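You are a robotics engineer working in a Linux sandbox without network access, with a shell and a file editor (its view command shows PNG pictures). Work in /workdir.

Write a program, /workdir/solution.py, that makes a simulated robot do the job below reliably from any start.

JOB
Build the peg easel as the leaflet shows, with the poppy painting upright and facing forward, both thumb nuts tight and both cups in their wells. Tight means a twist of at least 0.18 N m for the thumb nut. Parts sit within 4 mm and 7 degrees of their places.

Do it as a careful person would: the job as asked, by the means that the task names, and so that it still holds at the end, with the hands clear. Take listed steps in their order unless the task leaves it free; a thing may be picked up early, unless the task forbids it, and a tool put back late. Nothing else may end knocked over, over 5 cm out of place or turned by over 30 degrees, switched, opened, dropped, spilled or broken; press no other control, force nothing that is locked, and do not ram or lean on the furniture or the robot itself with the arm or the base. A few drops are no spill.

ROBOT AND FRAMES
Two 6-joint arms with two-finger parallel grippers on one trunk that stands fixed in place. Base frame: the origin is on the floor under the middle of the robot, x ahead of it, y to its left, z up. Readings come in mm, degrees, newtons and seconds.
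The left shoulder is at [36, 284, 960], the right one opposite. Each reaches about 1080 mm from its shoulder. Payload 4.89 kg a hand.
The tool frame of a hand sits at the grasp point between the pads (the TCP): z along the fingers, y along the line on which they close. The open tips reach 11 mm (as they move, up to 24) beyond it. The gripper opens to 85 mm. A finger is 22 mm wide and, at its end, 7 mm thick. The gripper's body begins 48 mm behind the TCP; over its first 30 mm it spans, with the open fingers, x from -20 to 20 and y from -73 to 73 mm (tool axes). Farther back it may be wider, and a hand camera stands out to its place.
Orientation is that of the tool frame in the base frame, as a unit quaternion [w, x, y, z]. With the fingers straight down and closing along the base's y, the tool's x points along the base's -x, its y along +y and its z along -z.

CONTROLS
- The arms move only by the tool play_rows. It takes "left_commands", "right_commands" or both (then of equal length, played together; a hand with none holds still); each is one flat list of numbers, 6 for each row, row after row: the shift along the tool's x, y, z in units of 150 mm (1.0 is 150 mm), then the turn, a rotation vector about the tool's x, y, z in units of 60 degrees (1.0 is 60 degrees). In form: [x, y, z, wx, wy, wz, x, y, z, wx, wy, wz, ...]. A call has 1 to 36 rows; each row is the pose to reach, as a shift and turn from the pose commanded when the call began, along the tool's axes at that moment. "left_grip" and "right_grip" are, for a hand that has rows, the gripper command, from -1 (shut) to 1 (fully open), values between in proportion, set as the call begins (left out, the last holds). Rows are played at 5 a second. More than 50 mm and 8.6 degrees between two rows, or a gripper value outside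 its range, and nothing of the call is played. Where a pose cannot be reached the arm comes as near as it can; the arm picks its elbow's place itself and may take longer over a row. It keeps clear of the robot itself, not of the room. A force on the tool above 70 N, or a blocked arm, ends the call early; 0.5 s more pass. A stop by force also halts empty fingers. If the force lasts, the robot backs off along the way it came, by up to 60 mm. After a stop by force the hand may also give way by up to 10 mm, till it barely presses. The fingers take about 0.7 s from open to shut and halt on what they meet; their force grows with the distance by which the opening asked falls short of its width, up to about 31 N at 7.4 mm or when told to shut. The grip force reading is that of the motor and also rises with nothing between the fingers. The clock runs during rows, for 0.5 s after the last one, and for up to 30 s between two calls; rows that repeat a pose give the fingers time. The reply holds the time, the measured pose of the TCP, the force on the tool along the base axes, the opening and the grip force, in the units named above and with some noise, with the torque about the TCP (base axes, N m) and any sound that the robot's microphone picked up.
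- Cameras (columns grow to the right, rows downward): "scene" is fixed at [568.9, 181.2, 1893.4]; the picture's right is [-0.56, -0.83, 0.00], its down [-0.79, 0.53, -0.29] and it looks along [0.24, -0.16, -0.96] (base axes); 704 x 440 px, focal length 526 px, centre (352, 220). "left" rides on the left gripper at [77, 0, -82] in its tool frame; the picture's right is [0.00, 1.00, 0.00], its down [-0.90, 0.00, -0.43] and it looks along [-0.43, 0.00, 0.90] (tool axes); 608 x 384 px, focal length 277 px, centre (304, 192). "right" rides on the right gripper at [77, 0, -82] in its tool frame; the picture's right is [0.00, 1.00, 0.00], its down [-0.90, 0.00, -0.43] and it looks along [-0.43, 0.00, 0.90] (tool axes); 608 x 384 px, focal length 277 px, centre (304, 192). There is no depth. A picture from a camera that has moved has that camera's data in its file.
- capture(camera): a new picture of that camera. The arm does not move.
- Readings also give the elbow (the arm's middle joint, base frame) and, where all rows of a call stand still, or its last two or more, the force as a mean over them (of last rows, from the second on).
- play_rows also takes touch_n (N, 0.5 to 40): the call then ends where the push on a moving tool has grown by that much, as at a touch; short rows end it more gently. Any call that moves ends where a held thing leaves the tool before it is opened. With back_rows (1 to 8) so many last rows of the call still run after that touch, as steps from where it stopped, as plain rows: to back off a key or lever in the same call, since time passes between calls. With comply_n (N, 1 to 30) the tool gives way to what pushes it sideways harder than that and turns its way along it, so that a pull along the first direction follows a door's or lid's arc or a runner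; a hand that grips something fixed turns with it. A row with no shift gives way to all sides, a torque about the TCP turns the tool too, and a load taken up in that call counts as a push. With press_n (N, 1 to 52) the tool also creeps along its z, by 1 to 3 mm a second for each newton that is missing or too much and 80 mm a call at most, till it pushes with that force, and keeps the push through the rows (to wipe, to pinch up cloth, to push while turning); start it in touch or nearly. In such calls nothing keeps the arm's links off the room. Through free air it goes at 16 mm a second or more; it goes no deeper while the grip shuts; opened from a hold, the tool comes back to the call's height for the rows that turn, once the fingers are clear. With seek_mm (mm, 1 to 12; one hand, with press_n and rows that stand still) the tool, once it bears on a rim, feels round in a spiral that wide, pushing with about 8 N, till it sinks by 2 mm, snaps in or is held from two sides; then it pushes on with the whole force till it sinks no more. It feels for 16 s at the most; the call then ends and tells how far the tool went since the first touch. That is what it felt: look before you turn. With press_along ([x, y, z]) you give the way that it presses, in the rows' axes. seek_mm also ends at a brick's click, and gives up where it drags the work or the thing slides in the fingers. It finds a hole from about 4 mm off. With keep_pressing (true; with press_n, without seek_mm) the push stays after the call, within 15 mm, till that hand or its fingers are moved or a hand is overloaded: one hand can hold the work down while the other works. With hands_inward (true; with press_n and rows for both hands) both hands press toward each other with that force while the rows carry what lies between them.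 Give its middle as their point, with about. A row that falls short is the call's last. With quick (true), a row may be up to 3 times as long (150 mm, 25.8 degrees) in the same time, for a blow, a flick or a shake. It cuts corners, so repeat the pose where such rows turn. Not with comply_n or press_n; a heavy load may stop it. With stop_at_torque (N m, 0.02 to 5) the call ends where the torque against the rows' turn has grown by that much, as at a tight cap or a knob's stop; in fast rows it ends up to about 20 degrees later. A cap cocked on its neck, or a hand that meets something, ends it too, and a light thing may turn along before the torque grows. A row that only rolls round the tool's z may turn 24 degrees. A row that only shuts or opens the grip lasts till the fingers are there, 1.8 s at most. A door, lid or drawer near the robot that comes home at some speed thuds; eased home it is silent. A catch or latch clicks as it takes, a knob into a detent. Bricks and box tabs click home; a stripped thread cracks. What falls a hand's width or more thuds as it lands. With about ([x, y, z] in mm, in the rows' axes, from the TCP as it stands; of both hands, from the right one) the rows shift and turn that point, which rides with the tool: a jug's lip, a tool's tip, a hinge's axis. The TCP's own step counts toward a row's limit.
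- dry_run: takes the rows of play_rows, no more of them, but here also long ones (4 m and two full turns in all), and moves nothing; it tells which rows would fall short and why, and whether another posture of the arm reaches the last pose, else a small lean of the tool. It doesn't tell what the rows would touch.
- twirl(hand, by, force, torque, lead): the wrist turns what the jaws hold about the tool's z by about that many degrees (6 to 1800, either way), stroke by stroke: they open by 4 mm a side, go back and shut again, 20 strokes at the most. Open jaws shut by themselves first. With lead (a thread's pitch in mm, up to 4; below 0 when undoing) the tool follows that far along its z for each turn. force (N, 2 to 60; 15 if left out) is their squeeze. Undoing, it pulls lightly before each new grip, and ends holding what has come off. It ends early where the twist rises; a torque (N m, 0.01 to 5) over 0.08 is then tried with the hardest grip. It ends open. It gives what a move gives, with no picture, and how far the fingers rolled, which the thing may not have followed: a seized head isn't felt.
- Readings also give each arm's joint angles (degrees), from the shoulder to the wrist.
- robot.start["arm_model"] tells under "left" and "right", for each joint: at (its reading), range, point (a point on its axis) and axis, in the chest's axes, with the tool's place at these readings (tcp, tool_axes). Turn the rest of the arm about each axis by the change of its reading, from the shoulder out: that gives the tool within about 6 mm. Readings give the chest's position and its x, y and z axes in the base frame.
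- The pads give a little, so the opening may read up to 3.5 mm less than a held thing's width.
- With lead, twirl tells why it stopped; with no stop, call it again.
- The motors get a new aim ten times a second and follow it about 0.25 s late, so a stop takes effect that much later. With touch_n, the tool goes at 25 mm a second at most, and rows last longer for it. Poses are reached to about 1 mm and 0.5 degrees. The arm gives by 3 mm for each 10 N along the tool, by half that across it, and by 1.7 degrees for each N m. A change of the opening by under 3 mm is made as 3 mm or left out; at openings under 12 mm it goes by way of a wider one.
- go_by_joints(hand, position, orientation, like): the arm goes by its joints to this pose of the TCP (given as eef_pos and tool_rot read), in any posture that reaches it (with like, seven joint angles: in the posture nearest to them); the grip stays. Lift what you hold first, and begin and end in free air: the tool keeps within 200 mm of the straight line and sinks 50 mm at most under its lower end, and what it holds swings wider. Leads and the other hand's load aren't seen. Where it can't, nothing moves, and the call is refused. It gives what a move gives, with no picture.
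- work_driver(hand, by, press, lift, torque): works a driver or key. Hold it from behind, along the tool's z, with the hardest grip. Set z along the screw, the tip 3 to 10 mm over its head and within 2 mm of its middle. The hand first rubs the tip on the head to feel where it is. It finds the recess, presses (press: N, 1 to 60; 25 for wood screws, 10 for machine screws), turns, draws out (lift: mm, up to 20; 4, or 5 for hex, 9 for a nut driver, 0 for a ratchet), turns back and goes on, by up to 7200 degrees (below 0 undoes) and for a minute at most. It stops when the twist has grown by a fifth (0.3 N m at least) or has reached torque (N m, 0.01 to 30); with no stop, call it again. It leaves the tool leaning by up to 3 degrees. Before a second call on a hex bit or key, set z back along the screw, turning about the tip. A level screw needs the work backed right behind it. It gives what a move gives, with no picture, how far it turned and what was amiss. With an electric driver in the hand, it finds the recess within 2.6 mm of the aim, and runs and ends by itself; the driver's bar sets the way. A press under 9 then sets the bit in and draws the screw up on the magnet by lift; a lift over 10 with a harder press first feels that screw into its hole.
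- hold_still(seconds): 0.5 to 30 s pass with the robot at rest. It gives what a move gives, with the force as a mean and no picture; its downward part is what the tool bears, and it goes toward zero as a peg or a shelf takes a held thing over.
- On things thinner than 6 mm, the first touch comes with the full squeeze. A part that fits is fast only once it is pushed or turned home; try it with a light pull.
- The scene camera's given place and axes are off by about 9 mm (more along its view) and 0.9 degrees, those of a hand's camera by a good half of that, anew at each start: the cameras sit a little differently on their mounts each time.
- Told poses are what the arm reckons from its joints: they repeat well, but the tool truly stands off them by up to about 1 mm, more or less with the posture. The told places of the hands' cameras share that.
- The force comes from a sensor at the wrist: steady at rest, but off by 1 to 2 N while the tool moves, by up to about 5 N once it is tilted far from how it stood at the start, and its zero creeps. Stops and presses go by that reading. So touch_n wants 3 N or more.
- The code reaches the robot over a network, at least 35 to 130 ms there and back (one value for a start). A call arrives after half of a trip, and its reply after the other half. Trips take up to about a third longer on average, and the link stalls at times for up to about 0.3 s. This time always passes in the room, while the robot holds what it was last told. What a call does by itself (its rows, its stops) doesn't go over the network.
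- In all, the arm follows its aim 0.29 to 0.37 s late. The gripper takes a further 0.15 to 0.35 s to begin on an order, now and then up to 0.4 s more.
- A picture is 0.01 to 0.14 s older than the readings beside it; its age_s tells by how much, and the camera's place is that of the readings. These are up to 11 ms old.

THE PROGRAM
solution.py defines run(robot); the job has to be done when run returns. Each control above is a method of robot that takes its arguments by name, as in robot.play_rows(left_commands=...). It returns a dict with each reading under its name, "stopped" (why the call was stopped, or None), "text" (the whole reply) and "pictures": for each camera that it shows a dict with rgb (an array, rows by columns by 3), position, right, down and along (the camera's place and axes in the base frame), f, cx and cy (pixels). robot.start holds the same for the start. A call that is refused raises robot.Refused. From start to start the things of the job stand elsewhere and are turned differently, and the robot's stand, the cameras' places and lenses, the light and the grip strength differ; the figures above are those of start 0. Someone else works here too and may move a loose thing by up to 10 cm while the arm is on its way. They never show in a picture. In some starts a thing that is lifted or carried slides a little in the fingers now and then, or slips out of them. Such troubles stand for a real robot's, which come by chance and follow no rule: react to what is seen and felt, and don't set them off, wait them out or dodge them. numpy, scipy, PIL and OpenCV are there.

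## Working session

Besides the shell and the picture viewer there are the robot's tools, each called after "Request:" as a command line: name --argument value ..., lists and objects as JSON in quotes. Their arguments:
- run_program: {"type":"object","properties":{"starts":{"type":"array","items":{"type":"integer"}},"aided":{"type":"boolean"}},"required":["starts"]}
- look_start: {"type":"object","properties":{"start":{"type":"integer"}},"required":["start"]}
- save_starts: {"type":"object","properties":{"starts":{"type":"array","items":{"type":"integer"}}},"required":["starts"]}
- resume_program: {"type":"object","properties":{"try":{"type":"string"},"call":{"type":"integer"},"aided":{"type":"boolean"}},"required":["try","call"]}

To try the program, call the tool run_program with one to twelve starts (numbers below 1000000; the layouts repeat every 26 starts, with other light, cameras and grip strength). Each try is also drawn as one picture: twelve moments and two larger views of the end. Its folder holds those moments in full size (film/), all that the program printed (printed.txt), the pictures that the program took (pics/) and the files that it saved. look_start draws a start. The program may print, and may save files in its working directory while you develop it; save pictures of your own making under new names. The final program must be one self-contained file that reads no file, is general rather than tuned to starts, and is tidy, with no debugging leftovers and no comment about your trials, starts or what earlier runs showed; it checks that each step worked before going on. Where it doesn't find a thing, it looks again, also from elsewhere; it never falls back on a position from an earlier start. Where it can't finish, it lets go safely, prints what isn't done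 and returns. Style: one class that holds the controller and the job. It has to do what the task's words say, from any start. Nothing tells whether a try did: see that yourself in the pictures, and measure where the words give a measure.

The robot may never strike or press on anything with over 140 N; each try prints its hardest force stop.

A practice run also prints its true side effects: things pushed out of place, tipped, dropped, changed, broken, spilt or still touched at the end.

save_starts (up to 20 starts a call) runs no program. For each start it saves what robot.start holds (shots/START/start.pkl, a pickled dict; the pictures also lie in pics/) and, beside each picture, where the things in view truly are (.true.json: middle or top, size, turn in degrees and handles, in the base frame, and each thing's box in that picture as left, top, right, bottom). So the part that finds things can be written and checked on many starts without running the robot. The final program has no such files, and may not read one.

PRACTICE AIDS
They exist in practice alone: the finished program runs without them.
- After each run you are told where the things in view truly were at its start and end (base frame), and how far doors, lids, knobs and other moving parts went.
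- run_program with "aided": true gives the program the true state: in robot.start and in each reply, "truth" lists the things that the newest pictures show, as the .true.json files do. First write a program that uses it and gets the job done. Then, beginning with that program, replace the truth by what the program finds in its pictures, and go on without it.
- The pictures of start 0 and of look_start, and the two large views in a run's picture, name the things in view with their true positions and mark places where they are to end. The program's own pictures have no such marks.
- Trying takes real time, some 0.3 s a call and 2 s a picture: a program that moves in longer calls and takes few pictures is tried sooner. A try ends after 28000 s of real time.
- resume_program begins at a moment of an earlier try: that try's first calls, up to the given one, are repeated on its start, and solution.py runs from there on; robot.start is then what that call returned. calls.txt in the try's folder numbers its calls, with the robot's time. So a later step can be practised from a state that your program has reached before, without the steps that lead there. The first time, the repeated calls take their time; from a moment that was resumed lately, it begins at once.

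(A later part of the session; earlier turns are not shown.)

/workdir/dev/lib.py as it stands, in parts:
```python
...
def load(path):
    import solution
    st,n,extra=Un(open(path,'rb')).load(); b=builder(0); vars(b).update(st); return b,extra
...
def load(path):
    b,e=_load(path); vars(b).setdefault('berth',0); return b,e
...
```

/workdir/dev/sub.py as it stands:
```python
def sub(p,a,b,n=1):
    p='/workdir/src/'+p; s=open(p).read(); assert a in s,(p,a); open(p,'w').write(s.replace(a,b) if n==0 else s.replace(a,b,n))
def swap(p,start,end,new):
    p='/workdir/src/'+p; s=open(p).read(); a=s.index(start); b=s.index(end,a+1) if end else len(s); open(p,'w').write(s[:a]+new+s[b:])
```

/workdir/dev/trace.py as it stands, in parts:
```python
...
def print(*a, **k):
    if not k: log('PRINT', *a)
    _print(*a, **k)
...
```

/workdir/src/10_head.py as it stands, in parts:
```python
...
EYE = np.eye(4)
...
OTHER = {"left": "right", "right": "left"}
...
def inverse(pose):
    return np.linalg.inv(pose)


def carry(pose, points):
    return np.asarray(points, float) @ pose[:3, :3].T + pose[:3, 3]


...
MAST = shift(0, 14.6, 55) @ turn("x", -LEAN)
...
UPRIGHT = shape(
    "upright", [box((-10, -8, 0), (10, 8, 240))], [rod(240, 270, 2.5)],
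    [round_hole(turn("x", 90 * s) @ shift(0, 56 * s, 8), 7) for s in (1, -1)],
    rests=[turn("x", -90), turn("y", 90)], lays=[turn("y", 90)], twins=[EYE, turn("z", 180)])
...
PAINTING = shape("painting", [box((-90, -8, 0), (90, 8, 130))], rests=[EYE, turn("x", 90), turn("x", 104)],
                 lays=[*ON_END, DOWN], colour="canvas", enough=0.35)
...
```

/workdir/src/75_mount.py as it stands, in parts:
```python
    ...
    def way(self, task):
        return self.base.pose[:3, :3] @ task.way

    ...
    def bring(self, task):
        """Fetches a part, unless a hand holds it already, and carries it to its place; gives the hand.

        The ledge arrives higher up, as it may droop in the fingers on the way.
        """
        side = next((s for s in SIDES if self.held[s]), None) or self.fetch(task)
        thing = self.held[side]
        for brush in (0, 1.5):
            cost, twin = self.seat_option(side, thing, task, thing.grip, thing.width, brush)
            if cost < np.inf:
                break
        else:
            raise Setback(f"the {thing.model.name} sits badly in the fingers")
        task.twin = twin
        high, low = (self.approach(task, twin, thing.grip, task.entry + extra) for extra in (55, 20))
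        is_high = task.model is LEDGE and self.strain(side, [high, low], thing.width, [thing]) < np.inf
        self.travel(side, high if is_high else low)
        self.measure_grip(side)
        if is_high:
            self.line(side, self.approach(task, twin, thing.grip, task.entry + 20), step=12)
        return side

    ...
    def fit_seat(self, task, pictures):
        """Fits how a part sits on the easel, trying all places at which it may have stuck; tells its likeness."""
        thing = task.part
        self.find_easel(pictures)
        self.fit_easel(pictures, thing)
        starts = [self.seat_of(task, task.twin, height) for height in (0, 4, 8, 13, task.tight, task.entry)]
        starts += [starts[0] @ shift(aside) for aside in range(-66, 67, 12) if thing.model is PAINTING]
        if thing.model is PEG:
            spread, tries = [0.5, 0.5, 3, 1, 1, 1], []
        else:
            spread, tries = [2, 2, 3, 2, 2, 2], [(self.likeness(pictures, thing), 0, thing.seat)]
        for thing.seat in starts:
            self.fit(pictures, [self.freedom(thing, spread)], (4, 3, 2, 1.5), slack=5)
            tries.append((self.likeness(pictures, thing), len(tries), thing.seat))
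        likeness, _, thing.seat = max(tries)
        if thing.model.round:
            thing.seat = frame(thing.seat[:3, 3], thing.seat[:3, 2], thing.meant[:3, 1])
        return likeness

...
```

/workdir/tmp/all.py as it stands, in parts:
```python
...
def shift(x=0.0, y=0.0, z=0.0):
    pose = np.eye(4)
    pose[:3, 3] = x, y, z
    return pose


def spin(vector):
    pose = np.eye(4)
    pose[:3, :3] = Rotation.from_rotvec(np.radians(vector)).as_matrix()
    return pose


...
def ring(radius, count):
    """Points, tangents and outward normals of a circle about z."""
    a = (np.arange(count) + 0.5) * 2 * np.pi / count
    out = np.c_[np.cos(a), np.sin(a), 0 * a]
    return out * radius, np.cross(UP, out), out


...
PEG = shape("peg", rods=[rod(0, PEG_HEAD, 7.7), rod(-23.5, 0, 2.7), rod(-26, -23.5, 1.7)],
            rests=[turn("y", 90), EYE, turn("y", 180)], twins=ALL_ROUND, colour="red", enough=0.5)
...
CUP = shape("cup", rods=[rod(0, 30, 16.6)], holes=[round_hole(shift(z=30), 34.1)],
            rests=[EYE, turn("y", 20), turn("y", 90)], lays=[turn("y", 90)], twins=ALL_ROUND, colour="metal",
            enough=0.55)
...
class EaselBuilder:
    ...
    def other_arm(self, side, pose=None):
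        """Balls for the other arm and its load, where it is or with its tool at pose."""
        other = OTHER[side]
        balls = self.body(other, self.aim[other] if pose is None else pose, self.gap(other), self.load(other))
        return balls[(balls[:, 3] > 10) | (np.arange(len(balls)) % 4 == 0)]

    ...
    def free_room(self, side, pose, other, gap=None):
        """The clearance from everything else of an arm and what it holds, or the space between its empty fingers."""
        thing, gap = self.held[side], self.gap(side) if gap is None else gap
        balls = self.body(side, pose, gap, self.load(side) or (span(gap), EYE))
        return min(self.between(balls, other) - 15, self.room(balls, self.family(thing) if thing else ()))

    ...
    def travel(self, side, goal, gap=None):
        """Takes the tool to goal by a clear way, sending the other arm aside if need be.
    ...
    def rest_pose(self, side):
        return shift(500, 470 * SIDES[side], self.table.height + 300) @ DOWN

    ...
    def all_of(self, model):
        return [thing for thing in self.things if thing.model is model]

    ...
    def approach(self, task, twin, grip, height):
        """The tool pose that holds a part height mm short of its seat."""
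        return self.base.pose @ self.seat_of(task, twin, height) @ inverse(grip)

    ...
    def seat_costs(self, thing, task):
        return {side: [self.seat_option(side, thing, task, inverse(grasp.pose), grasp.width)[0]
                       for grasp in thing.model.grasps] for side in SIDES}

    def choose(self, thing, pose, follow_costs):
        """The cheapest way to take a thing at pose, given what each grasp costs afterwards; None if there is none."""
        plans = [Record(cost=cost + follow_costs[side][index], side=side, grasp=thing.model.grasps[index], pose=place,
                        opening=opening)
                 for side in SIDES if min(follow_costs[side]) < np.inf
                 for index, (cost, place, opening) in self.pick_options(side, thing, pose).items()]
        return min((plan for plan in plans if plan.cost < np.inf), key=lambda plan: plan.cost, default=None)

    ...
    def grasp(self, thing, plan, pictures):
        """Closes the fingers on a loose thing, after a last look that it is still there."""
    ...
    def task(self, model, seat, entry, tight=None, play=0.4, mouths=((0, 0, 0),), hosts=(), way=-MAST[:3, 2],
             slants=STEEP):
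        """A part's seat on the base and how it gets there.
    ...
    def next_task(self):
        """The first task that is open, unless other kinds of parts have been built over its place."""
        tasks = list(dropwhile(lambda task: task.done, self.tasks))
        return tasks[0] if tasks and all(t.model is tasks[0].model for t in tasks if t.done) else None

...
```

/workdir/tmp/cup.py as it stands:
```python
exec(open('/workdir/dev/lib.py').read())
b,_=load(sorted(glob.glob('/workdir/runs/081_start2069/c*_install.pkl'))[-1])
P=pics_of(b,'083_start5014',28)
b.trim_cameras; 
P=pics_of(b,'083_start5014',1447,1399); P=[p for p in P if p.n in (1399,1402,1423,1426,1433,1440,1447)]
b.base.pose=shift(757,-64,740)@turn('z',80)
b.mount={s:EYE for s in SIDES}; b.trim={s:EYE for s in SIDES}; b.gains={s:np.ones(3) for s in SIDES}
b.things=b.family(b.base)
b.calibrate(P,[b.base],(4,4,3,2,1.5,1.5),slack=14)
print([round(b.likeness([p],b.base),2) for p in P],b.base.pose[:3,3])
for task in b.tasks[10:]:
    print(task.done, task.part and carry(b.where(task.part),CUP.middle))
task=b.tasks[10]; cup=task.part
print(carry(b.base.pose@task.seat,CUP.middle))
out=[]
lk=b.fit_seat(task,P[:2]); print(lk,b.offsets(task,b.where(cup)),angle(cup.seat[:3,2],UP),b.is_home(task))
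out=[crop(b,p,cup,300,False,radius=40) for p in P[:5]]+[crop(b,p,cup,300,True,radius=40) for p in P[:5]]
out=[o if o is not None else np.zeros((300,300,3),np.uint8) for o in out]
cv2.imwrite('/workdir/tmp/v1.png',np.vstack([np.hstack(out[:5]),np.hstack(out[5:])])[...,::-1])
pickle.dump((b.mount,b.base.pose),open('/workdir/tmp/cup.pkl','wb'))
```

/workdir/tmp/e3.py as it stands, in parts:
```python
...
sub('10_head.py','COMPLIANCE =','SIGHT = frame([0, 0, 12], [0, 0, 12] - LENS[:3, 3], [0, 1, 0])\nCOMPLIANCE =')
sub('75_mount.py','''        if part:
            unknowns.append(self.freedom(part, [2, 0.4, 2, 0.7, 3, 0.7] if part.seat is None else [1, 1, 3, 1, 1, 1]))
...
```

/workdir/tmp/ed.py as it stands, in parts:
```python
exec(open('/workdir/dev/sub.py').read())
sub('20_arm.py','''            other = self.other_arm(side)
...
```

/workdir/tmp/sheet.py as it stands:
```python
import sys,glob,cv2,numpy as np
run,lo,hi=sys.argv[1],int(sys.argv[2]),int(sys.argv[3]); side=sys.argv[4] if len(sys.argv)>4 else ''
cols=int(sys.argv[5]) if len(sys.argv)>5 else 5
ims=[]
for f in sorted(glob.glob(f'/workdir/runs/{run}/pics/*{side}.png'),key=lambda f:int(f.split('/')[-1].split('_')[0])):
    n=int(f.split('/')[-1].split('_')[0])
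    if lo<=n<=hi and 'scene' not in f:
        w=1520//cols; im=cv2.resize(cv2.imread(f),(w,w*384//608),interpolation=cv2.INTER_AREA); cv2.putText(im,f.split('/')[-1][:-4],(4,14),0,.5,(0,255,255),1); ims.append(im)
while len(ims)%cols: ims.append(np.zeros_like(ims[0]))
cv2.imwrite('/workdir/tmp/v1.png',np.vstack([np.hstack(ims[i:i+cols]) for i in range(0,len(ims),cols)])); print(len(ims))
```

View /workdir/tmp/v1.png

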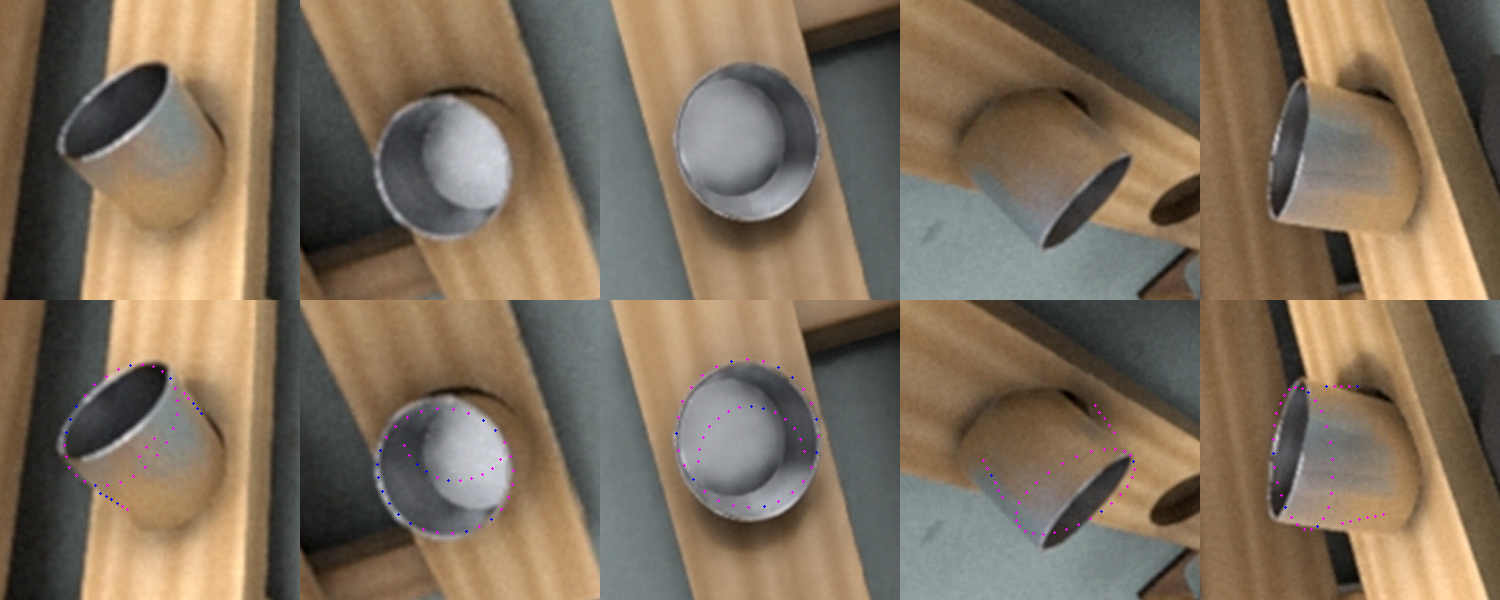

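View /workdir/runs/083_start5017/film.png

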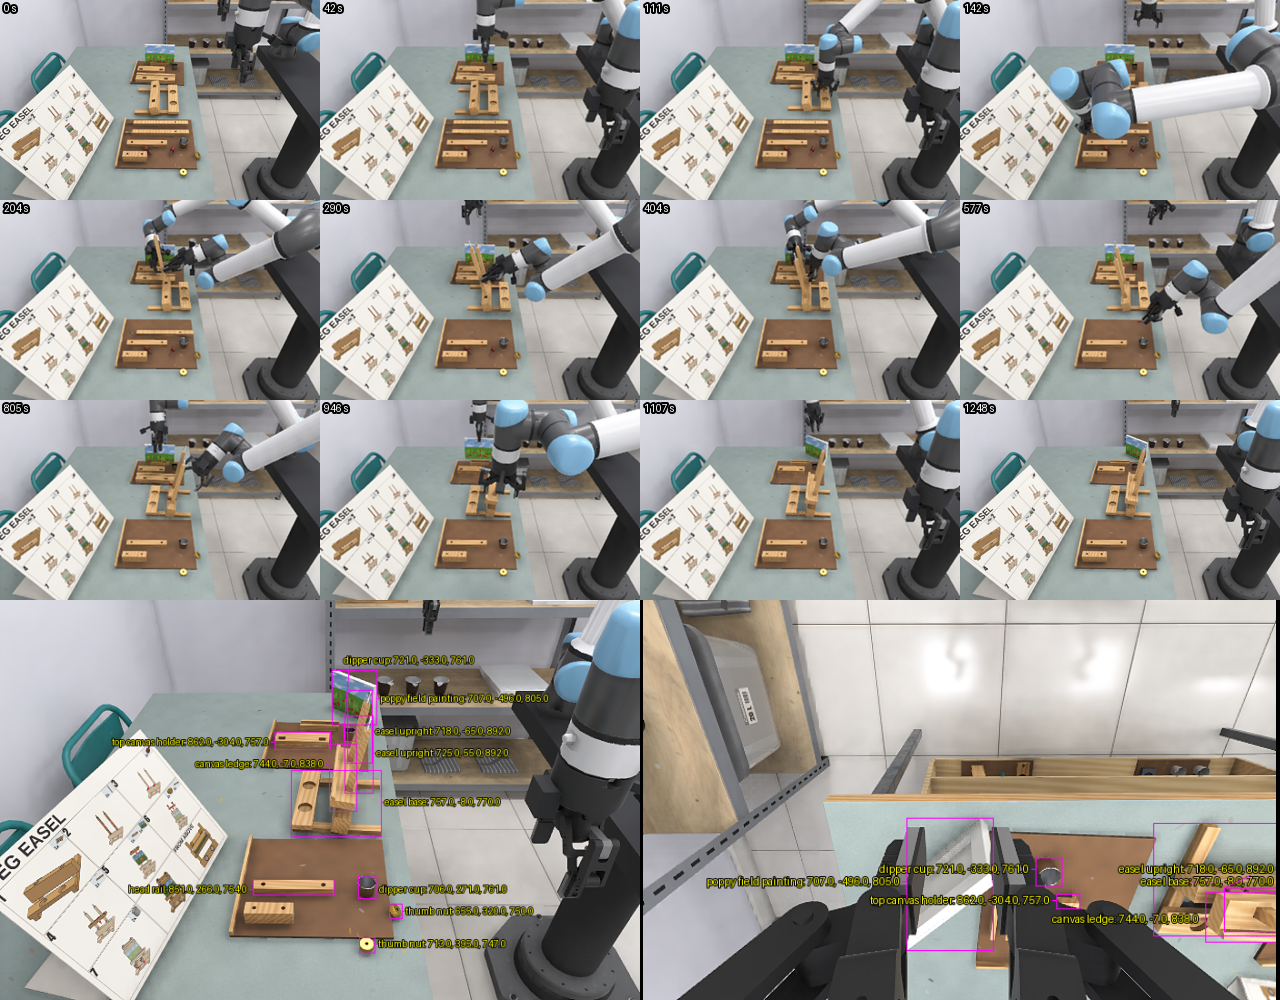

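```bash
cd /workdir; export OMP_NUM_THREADS=1 OPENBLAS_NUM_THREADS=1; grep -h "EXAMINED cup" runs/08[01]_*/log.txt | cut -d' ' -f4- | tr '\n' ';'; ls -d runs/*_start* | awk -F'start' '$2%26==25' | tail -4; python3 tmp/sheet.py 083_start5017 467 546 "" 4; sed -n '425,475p' runs/083_start5017/calls.txt | tr '\n' ';'; grep -n "PAINTING.grasps" -A4 src/10_head.py
```

```text
like 0.83 height 0.1 miss [1.] lean 0.4 HOME;like 0.88 height 0.1 miss [0.4] lean 0.5 HOME;like 0.83 height 0.4 miss [0.8] lean 1.0 HOME;like 0.84 height 0.2 miss [0.5] lean 0.6 HOME;like 0.87 height 0.2 miss [0.4] lean 0.3 HOME;like 0.83 height 0.1 miss [0.5] lean 0.3 HOME;like 0.82 height 0.2 miss [0.3] lean 0.5 HOME;like 0.83 height 0.4 miss [0.7] lean 0.7 HOME;like 0.85 height 0.4 miss [0.3] lean 0.2 HOME;like 0.86 height 0.1 miss [0.6] lean 0.5 HOME;GONE;GONE;like 0.83 height 0.3 miss [0.6] lean 0.0 HOME;like 0.8 height 0.3 miss [0.7] lean 0.6 HOME;like 0.81 height 0.1 miss [0.2] lean 0.4 HOME;like 0.86 height 0.3 miss [0.5] lean 1.0 HOME;like 0.87 height 0.3 miss [0.7] lean 0.1 HOME;like 0.81 height 0.3 miss [1.2] lean 0.7 HOME;like 0.85 height 0.1 miss [0.5] lean 0.4 HOME;like 0.84 height 0.2 miss [0.9] lean 0.6 HOME;like 0.83 height 0.3 miss [0.9] lean 0.5 HOME;like 0.84 height 0.3 miss [0.7] lean 0.5 HOME;like 0.86 height 0.2 miss [0.9] lean 0.2 HOME;like 0.85 height 0.2 miss [0.8] lean 0.4 HOME;like 0.88 height 0.2 miss [0.2] lean 0.6 HOME;like 0.79 height 0.2 miss [1.] lean 0.3 HOME;like 0.85 height 0.2 miss [0.9] lean 0.4 HOME;like 0.83 height -0.0 miss [0.2] lean 0.6 HOME;like 0.84 height 0.2 miss [0.8] lean 0.2 HOME;like 0.83 height 0.4 miss [0.9] lean 0.8 HOME;runs/070_start2027
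runs/073_start2027
runs/079_start2053
runs/083_start5017
20
425 910.9 s capture;426 915.1 s play_rows;427 917.2 s play_rows;428 917.4 s capture;429 920.1 s play_rows;430 924.2 s play_rows;431 927.0 s play_rows;432 927.1 s capture;433 928.3 s play_rows;434 930.3 s play_rows;435 932.1 s play_rows;436 933.7 s play_rows;437 933.8 s capture;438 937.9 s play_rows;439 941.1 s play_rows;440 945.7 s play_rows;441 948.7 s play_rows;442 949.0 s capture;443 952.8 s play_rows;444 953.7 s play_rows;445 956.7 s play_rows;446 959.3 s play_rows;447 959.5 s capture;448 962.7 s play_rows;449 966.9 s play_rows;450 970.6 s play_rows;451 971.6 s play_rows;452 974.9 s play_rows;453 975.0 s capture;454 976.4 s play_rows;455 978.2 s play_rows;456 980.4 s play_rows;457 982.2 s play_rows;458 985.0 s play_rows;459 989.6 s play_rows;460 992.1 s play_rows;461 994.1 s play_rows;462 994.3 s capture;463 997.8 s play_rows;464 999.8 s play_rows;465 1002.2 s play_rows;466 1002.3 s capture;467 1006.0 s play_rows;468 1009.8 s play_rows;469 1009.9 s capture;470 1014.1 s play_rows;471 1017.7 s play_rows;472 1017.8 s capture;473 1020.9 s play_rows;474 1024.9 s play_rows;475 1026.7 s play_rows;408:PAINTING.grasps = pinches(shift(z=130), 16, 17, {0: 0, -15: 0.5, 15: 0.5}, leaning(0, 10, 20, 30))
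409-for end in (1, -1):
410-    for bar, across in (([79 * end, 8, 65], [1, 0, 0]), ([0, 8, 65 + 54 * end], UP)):
411:        PAINTING.grasps += pinches(frame(bar, [0, 1, 0], across), 22, 8.5, {0: 3}, leaning(40, 50))
412-    for edge in (shift(z=130), turn("x", 180)):
413:        PAINTING.grasps += pinches(edge, 16, 30, {75 * end: 4}, {45 * end: 0})
414-for tilt in (0, 20, 40, 55, 65, 80):
415-    PEG.grasps += pinch([min(11 * np.cos(np.radians(tilt)) - 6, 0.5) * (tilt > 45) - 2 * (25 < tilt < 45), 0, 3.5],
416-                        tilt, 16, cost=0.015 * tilt)
417-for off, depth in product((0, -5, 5), (6, 4)):
```

View /workdir/tmp/v1.png

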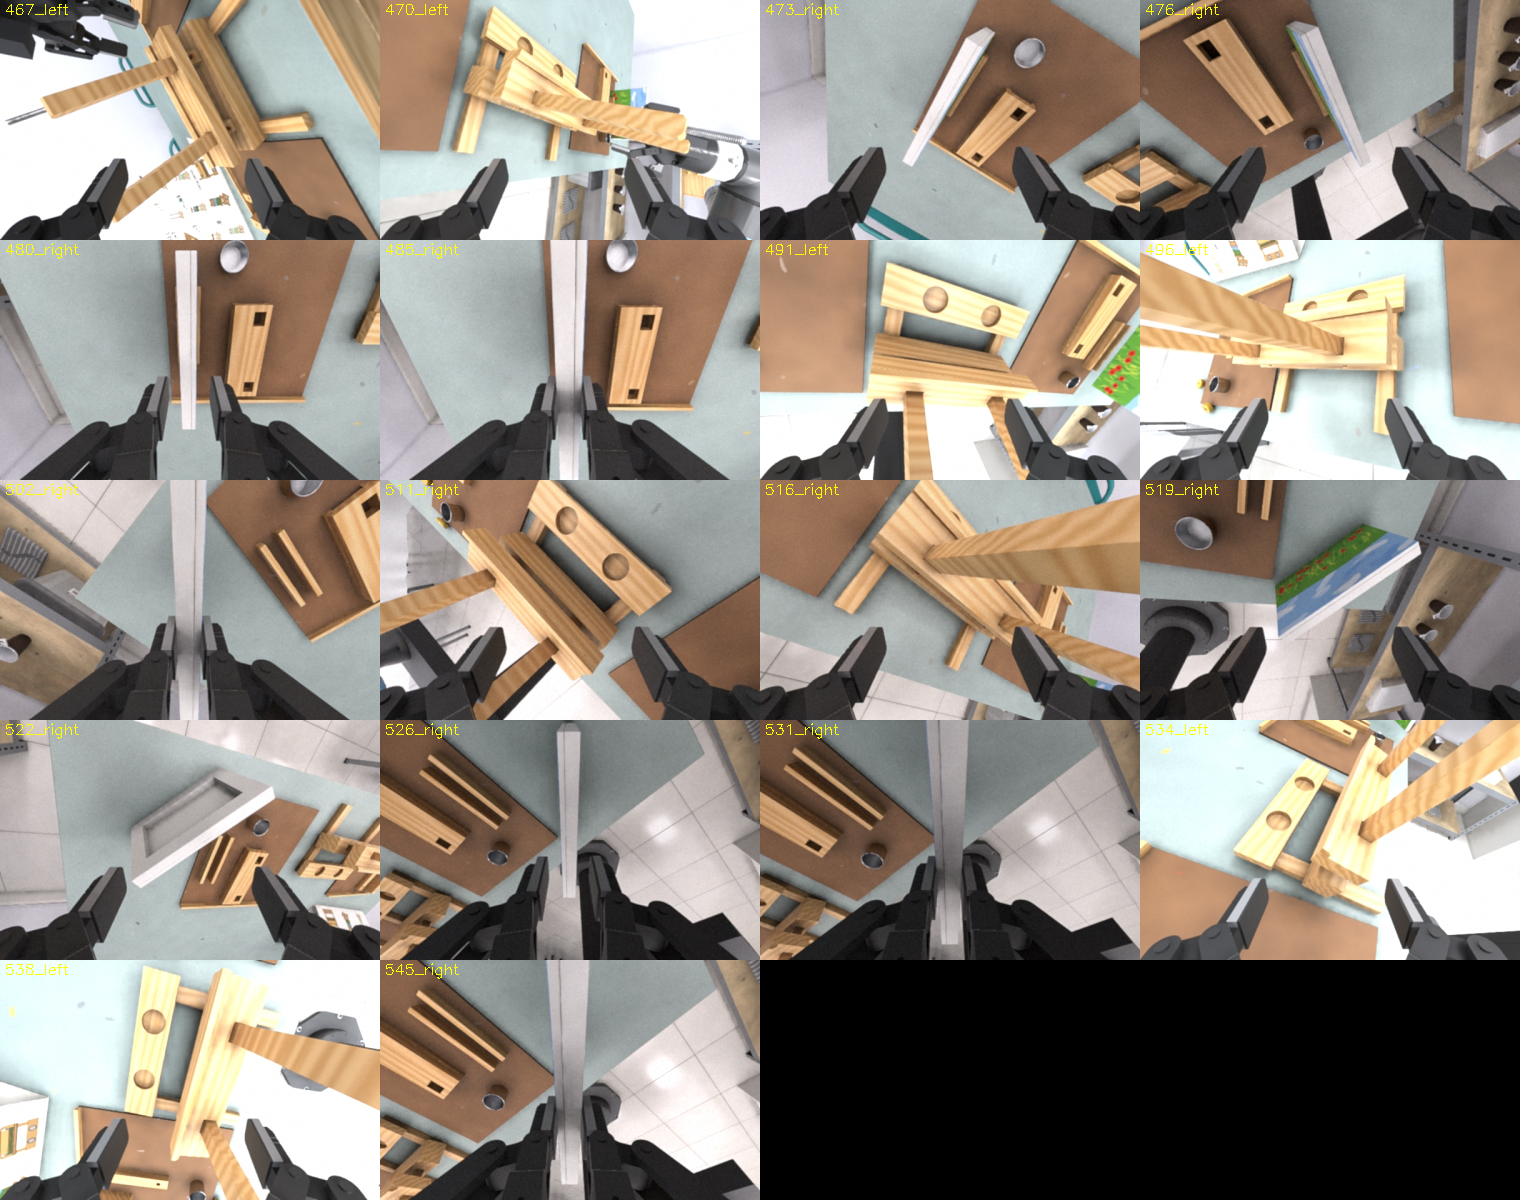

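```bash
cd /workdir; export OMP_NUM_THREADS=1 OPENBLAS_NUM_THREADS=1; cat > tmp/pt.py <<'E'
exec(open('/workdir/dev/lib.py').read())
for d in sorted(glob.glob('/workdir/runs/079_*')+glob.glob('/workdir/runs/081_*')):
    for f in sorted(glob.glob(d+'/c*_install.pkl')):
        b,_=load(f); task=b.next_task()
        if task and task.model is PAINTING and not any(b.held.values()):
            t=b.all_of(PAINTING)[0]; p=b.choose(t,t.pose,b.seat_costs(t,task))
            if p:
                t.grip=inverse(p.grasp.pose); b.held[p.side]=t; t.pose=b.aim[p.side]@t.grip
                goal=b.approach(task,EYE,t.grip,task.entry+20); o=OTHER[p.side]; b.aim[o]=b.rest_pose(o)
                tops=[(inverse(MAST)[:3, :3] @ (carry(u.seat, [0, 0, 240]) - carry(u.meant, [0, 0, 240]))).round(1)[1] for u in b.all_of(UPRIGHT)]
                print(d[-4:],p.side,round(b.free_room(p.side,goal,b.other_arm(p.side),16),2),tops)
            break
E
python3 tmp/pt.py; grep -n "def shape" -A25 src/10_head.py
```

```text
2039 right 1.17 [np.float64(0.4), np.float64(1.4)]
2043 right 0.67 [np.float64(-0.8), np.float64(1.1)]
2044 right 0.49 [np.float64(-1.1), np.float64(-0.9)]
2045 right 0.7 [np.float64(0.3), np.float64(-0.7)]
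2046 right 0.87 [np.float64(-0.3), np.float64(-0.1)]
2047 right 0.93 [np.float64(-0.2), np.float64(0.8)]
2048 right 0.92 [np.float64(1.6), np.float64(-0.2)]
2049 right 0.7 [np.float64(1.3), np.float64(-0.6)]
2050 right 0.95 [np.float64(-0.1), np.float64(0.5)]
2051 right 0.94 [np.float64(0.6), np.float64(-0.2)]
2052 right 1.16 [np.float64(0.3), np.float64(0.8)]
2053 right 1.03 [np.float64(0.1), np.float64(1.1)]
2054 right 0.19 [np.float64(-1.8), np.float64(-0.4)]
2056 right 0.98 [np.float64(0.0), np.float64(0.0)]
2061 right 1.08 [np.float64(0.8), np.float64(0.2)]
2062 right 0.62 [np.float64(-0.8), np.float64(-0.4)]
2063 right 0.81 [np.float64(0.3), np.float64(-0.4)]
2064 right 0.71 [np.float64(-0.7), np.float64(0.6)]
2065 right 0.28 [np.float64(-1.6), np.float64(-0.5)]
2066 right 0.86 [np.float64(-0.3), np.float64(-0.1)]
2067 right 1.44 [np.float64(1.3), np.float64(1.0)]
2069 right 0.55 [np.float64(-0.9), np.float64(0.2)]
203:def shape(name, boxes=(), rods=(), holes=(), rests=(EYE,), lays=(), twins=(EYE,), colour="wood", enough=0.68):
204-    """A model: its solids, the edges that a picture shows, how it may be found lying (best first), how else
205-    it can be laid and its equivalent poses."""
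206-    edges, cloud = [np.zeros((0, 14))], []
207-    for k, (place, half) in enumerate(boxes):
208-        rows = box_edges(place, half)
209-        for other in list(boxes[:k]) + list(boxes[k + 1:]):
210-            rows = rows[distances(rows[:, :3], *other) > 0.3]
211-        edges.append(rows)
212-        cloud += [rows[::3, :3], carry(place, half * (np.indices((2, 2, 2)).reshape(3, -1).T * 2 - 1))]
213-    for place, half in rods:
214-        cloud += [carry(place, ring(half[0], 12)[0] + z * half[2] * UP) for z in (-1, 0, 1)]
215-    cloud = np.vstack(cloud)
216-    middle = (cloud.min(0) + cloud.max(0)) / 2
217-    rests, lays = ([resting(attitude, cloud, middle) for attitude in group] for group in (rests, [rests[0], *lays]))
218-    return Record(name=name, boxes=boxes, rods=rods, holes=holes, edges=np.vstack(edges), cloud=cloud, middle=middle,
219-                  radius=length(cloud - middle).max(), rests=rests, lays=lays, twins=twins, colour=colour,
220-                  round=not boxes, solids=[(*s, False) for s in boxes] + [(*s, True) for s in rods], grasps=[],
221-                  enough=enough)
222-
223-
224-def outline(model, eye, focal):
225-    """Points, tangents, outward directions and kinds (0 crease, 1 silhouette, 2 hole) of the visible edges."""
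226-    rows = np.vstack([model.edges] + [rod_edges(place, half, eye) for place, half in model.rods])
227-    is_open = model is CUP and unit(eye - 30 * UP)[2] > 0.3
228-    rows = rows[rows[:, 2] < 23] if is_open else rows
```

```bash
cd /workdir; export OMP_NUM_THREADS=1 OPENBLAS_NUM_THREADS=1; cat > tmp/e.py <<'E'
exec(open('/workdir/dev/sub.py').read())
sub('75_mount.py','''        The ledge arrives higher up, as it may droop in the fingers on the way.
''','''        The ledge arrives higher up, as it may droop in the fingers on the way, and the painting clear of the uprights.
''')
sub('75_mount.py','''        self.travel(side, high if is_high else low)
''','''        ahead = -8 * (task.model is PAINTING) * (self.base.pose @ MAST)[:3, 1]
        self.travel(side, shift(*ahead) @ (high if is_high else low))
''')
sub('75_mount.py','''        if thing.model is PEG:
            spread, tries''','''        starts += [starts[0] @ shift(z=9) @ spin(axis) @ shift(z=-4) for axis in ring(10, 8)[0] if thing.model is CUP]
        if thing.model is PEG:
            spread, tries''')
E
python3 tmp/e.py; sed -i 's/^out=\[\]$/out=[]/' tmp/cup.py; python3 tmp/cup.py; cp tmp/v1.png tmp/v2.png; ls runs/083_start5013/pics | grep png | sort -n | tail -12 | tr '\n' ' '; n=$(ls runs/083_start5013/pics | grep png | sort -n | tail -8 | head -1 | cut -d_ -f1); python3 tmp/sheet.py 083_start5013 $n 99999 "" 3; grep -n "def freedom" -A14 src/*.py; grep -n "def fit(" -A45 src/30_see.py
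```

```text
[np.float64(0.81), np.float64(0.86), np.float64(0.63), np.float64(0.73), np.float64(0.71), np.float64(0.79), np.float64(0.7)] [757.13 -63.45 739.94]
True [ 826.48 -120.42  774.96]
False None
[ 827.03 -120.99  774.81]
0.7879109968958009 (np.float64(6.6972301942727945), array([[ 1.48, -5.57, -0.01]])) 24.543428289738866 False
1106_left.png 1107_right.png 1110_left.png 1111_right.png 1114_left.png 1115_right.png 1122_left.png 1125_left.png 1128_left.png 1130_right.png 1133_right.png 1136_right.png 9
src/30_see.py:171:    def freedom(self, thing, spread, pivot=None):
src/30_see.py-172-        """The unknown for a thing's grip, seat or pose, as it is held, mounted or loose."""
src/30_see.py-173-        if self.is_held(thing):
src/30_see.py-174-            key, middle = "grip", shift(z=12)
src/30_see.py-175-        elif thing.seat is not None:
src/30_see.py-176-            key, middle = "seat", thing.seat
src/30_see.py-177-        else:
src/30_see.py-178-            key, middle = "pose", shift(*carry(thing.pose, thing.model.middle))
src/30_see.py-179-        unknown = self.unknown(vars(thing), key, spread, middle if pivot is None else pivot)
src/30_see.py-180-        unknown.thing = thing
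src/30_see.py-181-        return unknown
src/30_see.py-182-
src/30_see.py-183-    def drifts(self, pictures):
src/30_see.py-184-        """The unknowns for how far the arms' postures put the cameras off, against that of the first picture."""
src/30_see.py-185-        for picture in pictures:
212:    def fit(self, pictures, unknowns, reaches=(5, 3, 2, 1.5), slack=0, also=()):
213-        """Adjusts the unknowns till the outlines of their things (and of also) lie on the pictures' edges."""
214-        things = [u.thing for u in unknowns if u.thing] + list(also)
215-        prior = np.concatenate([0.5 / u.spread for u in unknowns]) ** 2
216-        for stage, reach in enumerate(reaches):
217-            matches = [self.match(p, t, reach, 0 if stage else slack) for p in pictures for t in things]
218-            matches = [m for m in matches if m]
219-            if not matches:
220-                break
221-            trust = np.concatenate([m.weights for m in matches])
222-            for scale in (2 + slack * (not stage), 0.6, 0.35, 0.35):
223-                errors, slopes = (np.concatenate(p) for p in zip(*(self.residuals(m, unknowns) for m in matches)))
224-                weighted = slopes.T * trust / (1 + (errors / (scale * reach)) ** 2) ** 2
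225-                x = np.concatenate([u.x for u in unknowns])
226-                x -= np.linalg.solve(weighted @ slopes + np.diag(prior), weighted @ errors + prior * x)
227-                for unknown, part in zip(unknowns, x.reshape(-1, 6)):
228-                    unknown.x = part
229-                    step = unknown.pivot @ twist(part) @ inverse(unknown.pivot)
230-                    unknown.owner[unknown.key] = step @ unknown.start if unknown.thing else unknown.start @ step
231-        for side, thing in self.held.items():
232-            if thing:
233-                thing.pose = self.aim[side] @ thing.grip
234-
235-    def agreement(self, pictures, thing, tolerance=1.0):
236-        """The share of a thing's outline that lies on edges of the pictures, and how many points tell."""
237-        hits, total = 0.0, 0.0
238-        for match in filter(None, (self.match(picture, thing, 2.5) for picture in pictures)):
239-            hits += (match.worth * match.weights * np.exp(-(match.offsets / (1.3 * tolerance)) ** 4)).sum()
240-            total += match.worth.sum()
241-        return hits / (total + 3), total
```

View /workdir/tmp/v2.png

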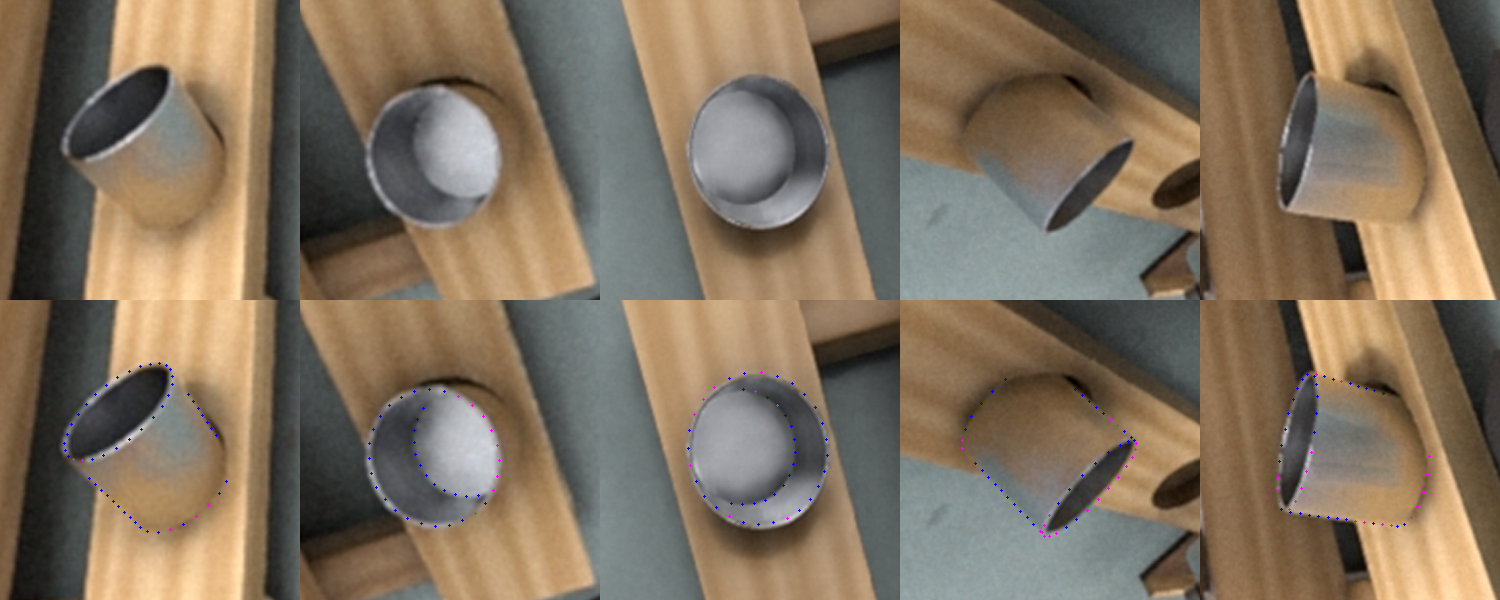

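View /workdir/tmp/v1.png

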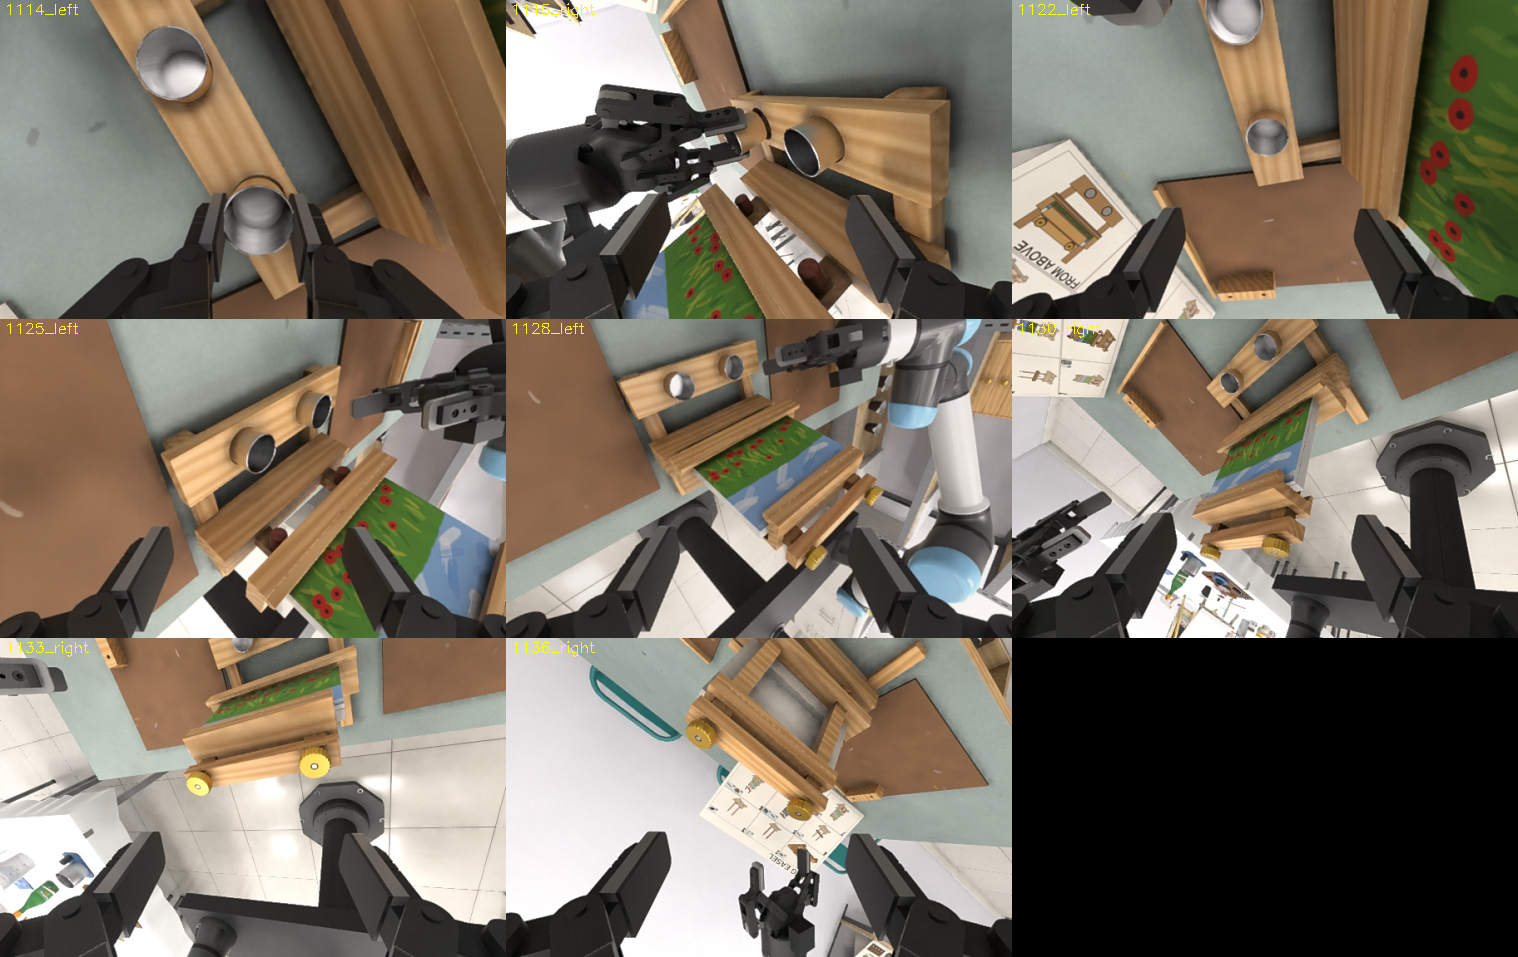

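```bash
cd /workdir; export OMP_NUM_THREADS=1 OPENBLAS_NUM_THREADS=1; for f in runs/08[01]_*/log.txt; do awk '/=== install cup/{c=1} c&&/grip2? like/{printf "%s ",$4}' $f; echo -n "| "; done; echo; grep -n "^SIGHT" src/10_head.py; grep -n "CUP.grasps" -B2 -A4 src/10_head.py; python3 tmp/sheet.py 083_start5014 1345 1392 "" 4; ls runs/083_start5014/pics | grep png | sort -n | awk -F_ '$1>1340 && $1<1392' | tr '\n' ' '
```

```text
0.52 0.54 0.72 0.69 | 0.79 0.83 0.58 0.69 | | 0.77 0.74 0.78 0.67 | 0.78 0.74 0.8 0.65 | 0.8 0.77 0.78 0.77 | 0.64 0.61 0.49 0.54 0.83 0.8 0.73 0.66 0.73 0.81 0.73 0.24 0.06 | 0.64 0.63 0.84 0.81 | | 0.59 0.56 0.81 0.81 | 0.83 0.77 0.81 0.73 | 0.77 0.78 0.78 0.74 | 0.83 0.77 0.81 0.76 | 0.79 0.74 0.86 0.71 | 0.82 0.8 0.77 0.59 | 0.56 0.56 0.84 0.68 0.66 0.78 0.76 | | 0.76 0.64 0.81 0.72 | 
254:SIGHT = frame([0, 0, 12], [0, 0, 12] - LENS[:3, 3], [0, 1, 0])
426-for tilt in (0, 10, 20, 35, 50):
427-    sin = np.sin(np.radians(tilt))
428:    CUP.grasps += pinch([-8 * sin, 0, 14 + 8 * sin], tilt, 34, cost=0.03 * tilt)
429-for tilt, point in ((40, [-5, 0, 12]), (90, [-7, 0, 15]), (130, [-6, 0, 13]), (140, [-5, 0, 14]), (180, [0, 0, 16])):
430:    CUP.grasps += pinch(point, tilt, 34, cost=2)
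431-
432-
433-# ---------------------------------------------------------------- pictures
434-
20
1348_right.png 1350_right.png 1355_right.png 1361_right.png 1362_left.png 1365_right.png 1366_left.png 1371_right.png 1372_left.png 1375_right.png 1376_left.png 1379_right.png 1380_left.png 1383_right.png 1384_left.png 1390_right.png 1391_left.png 
```

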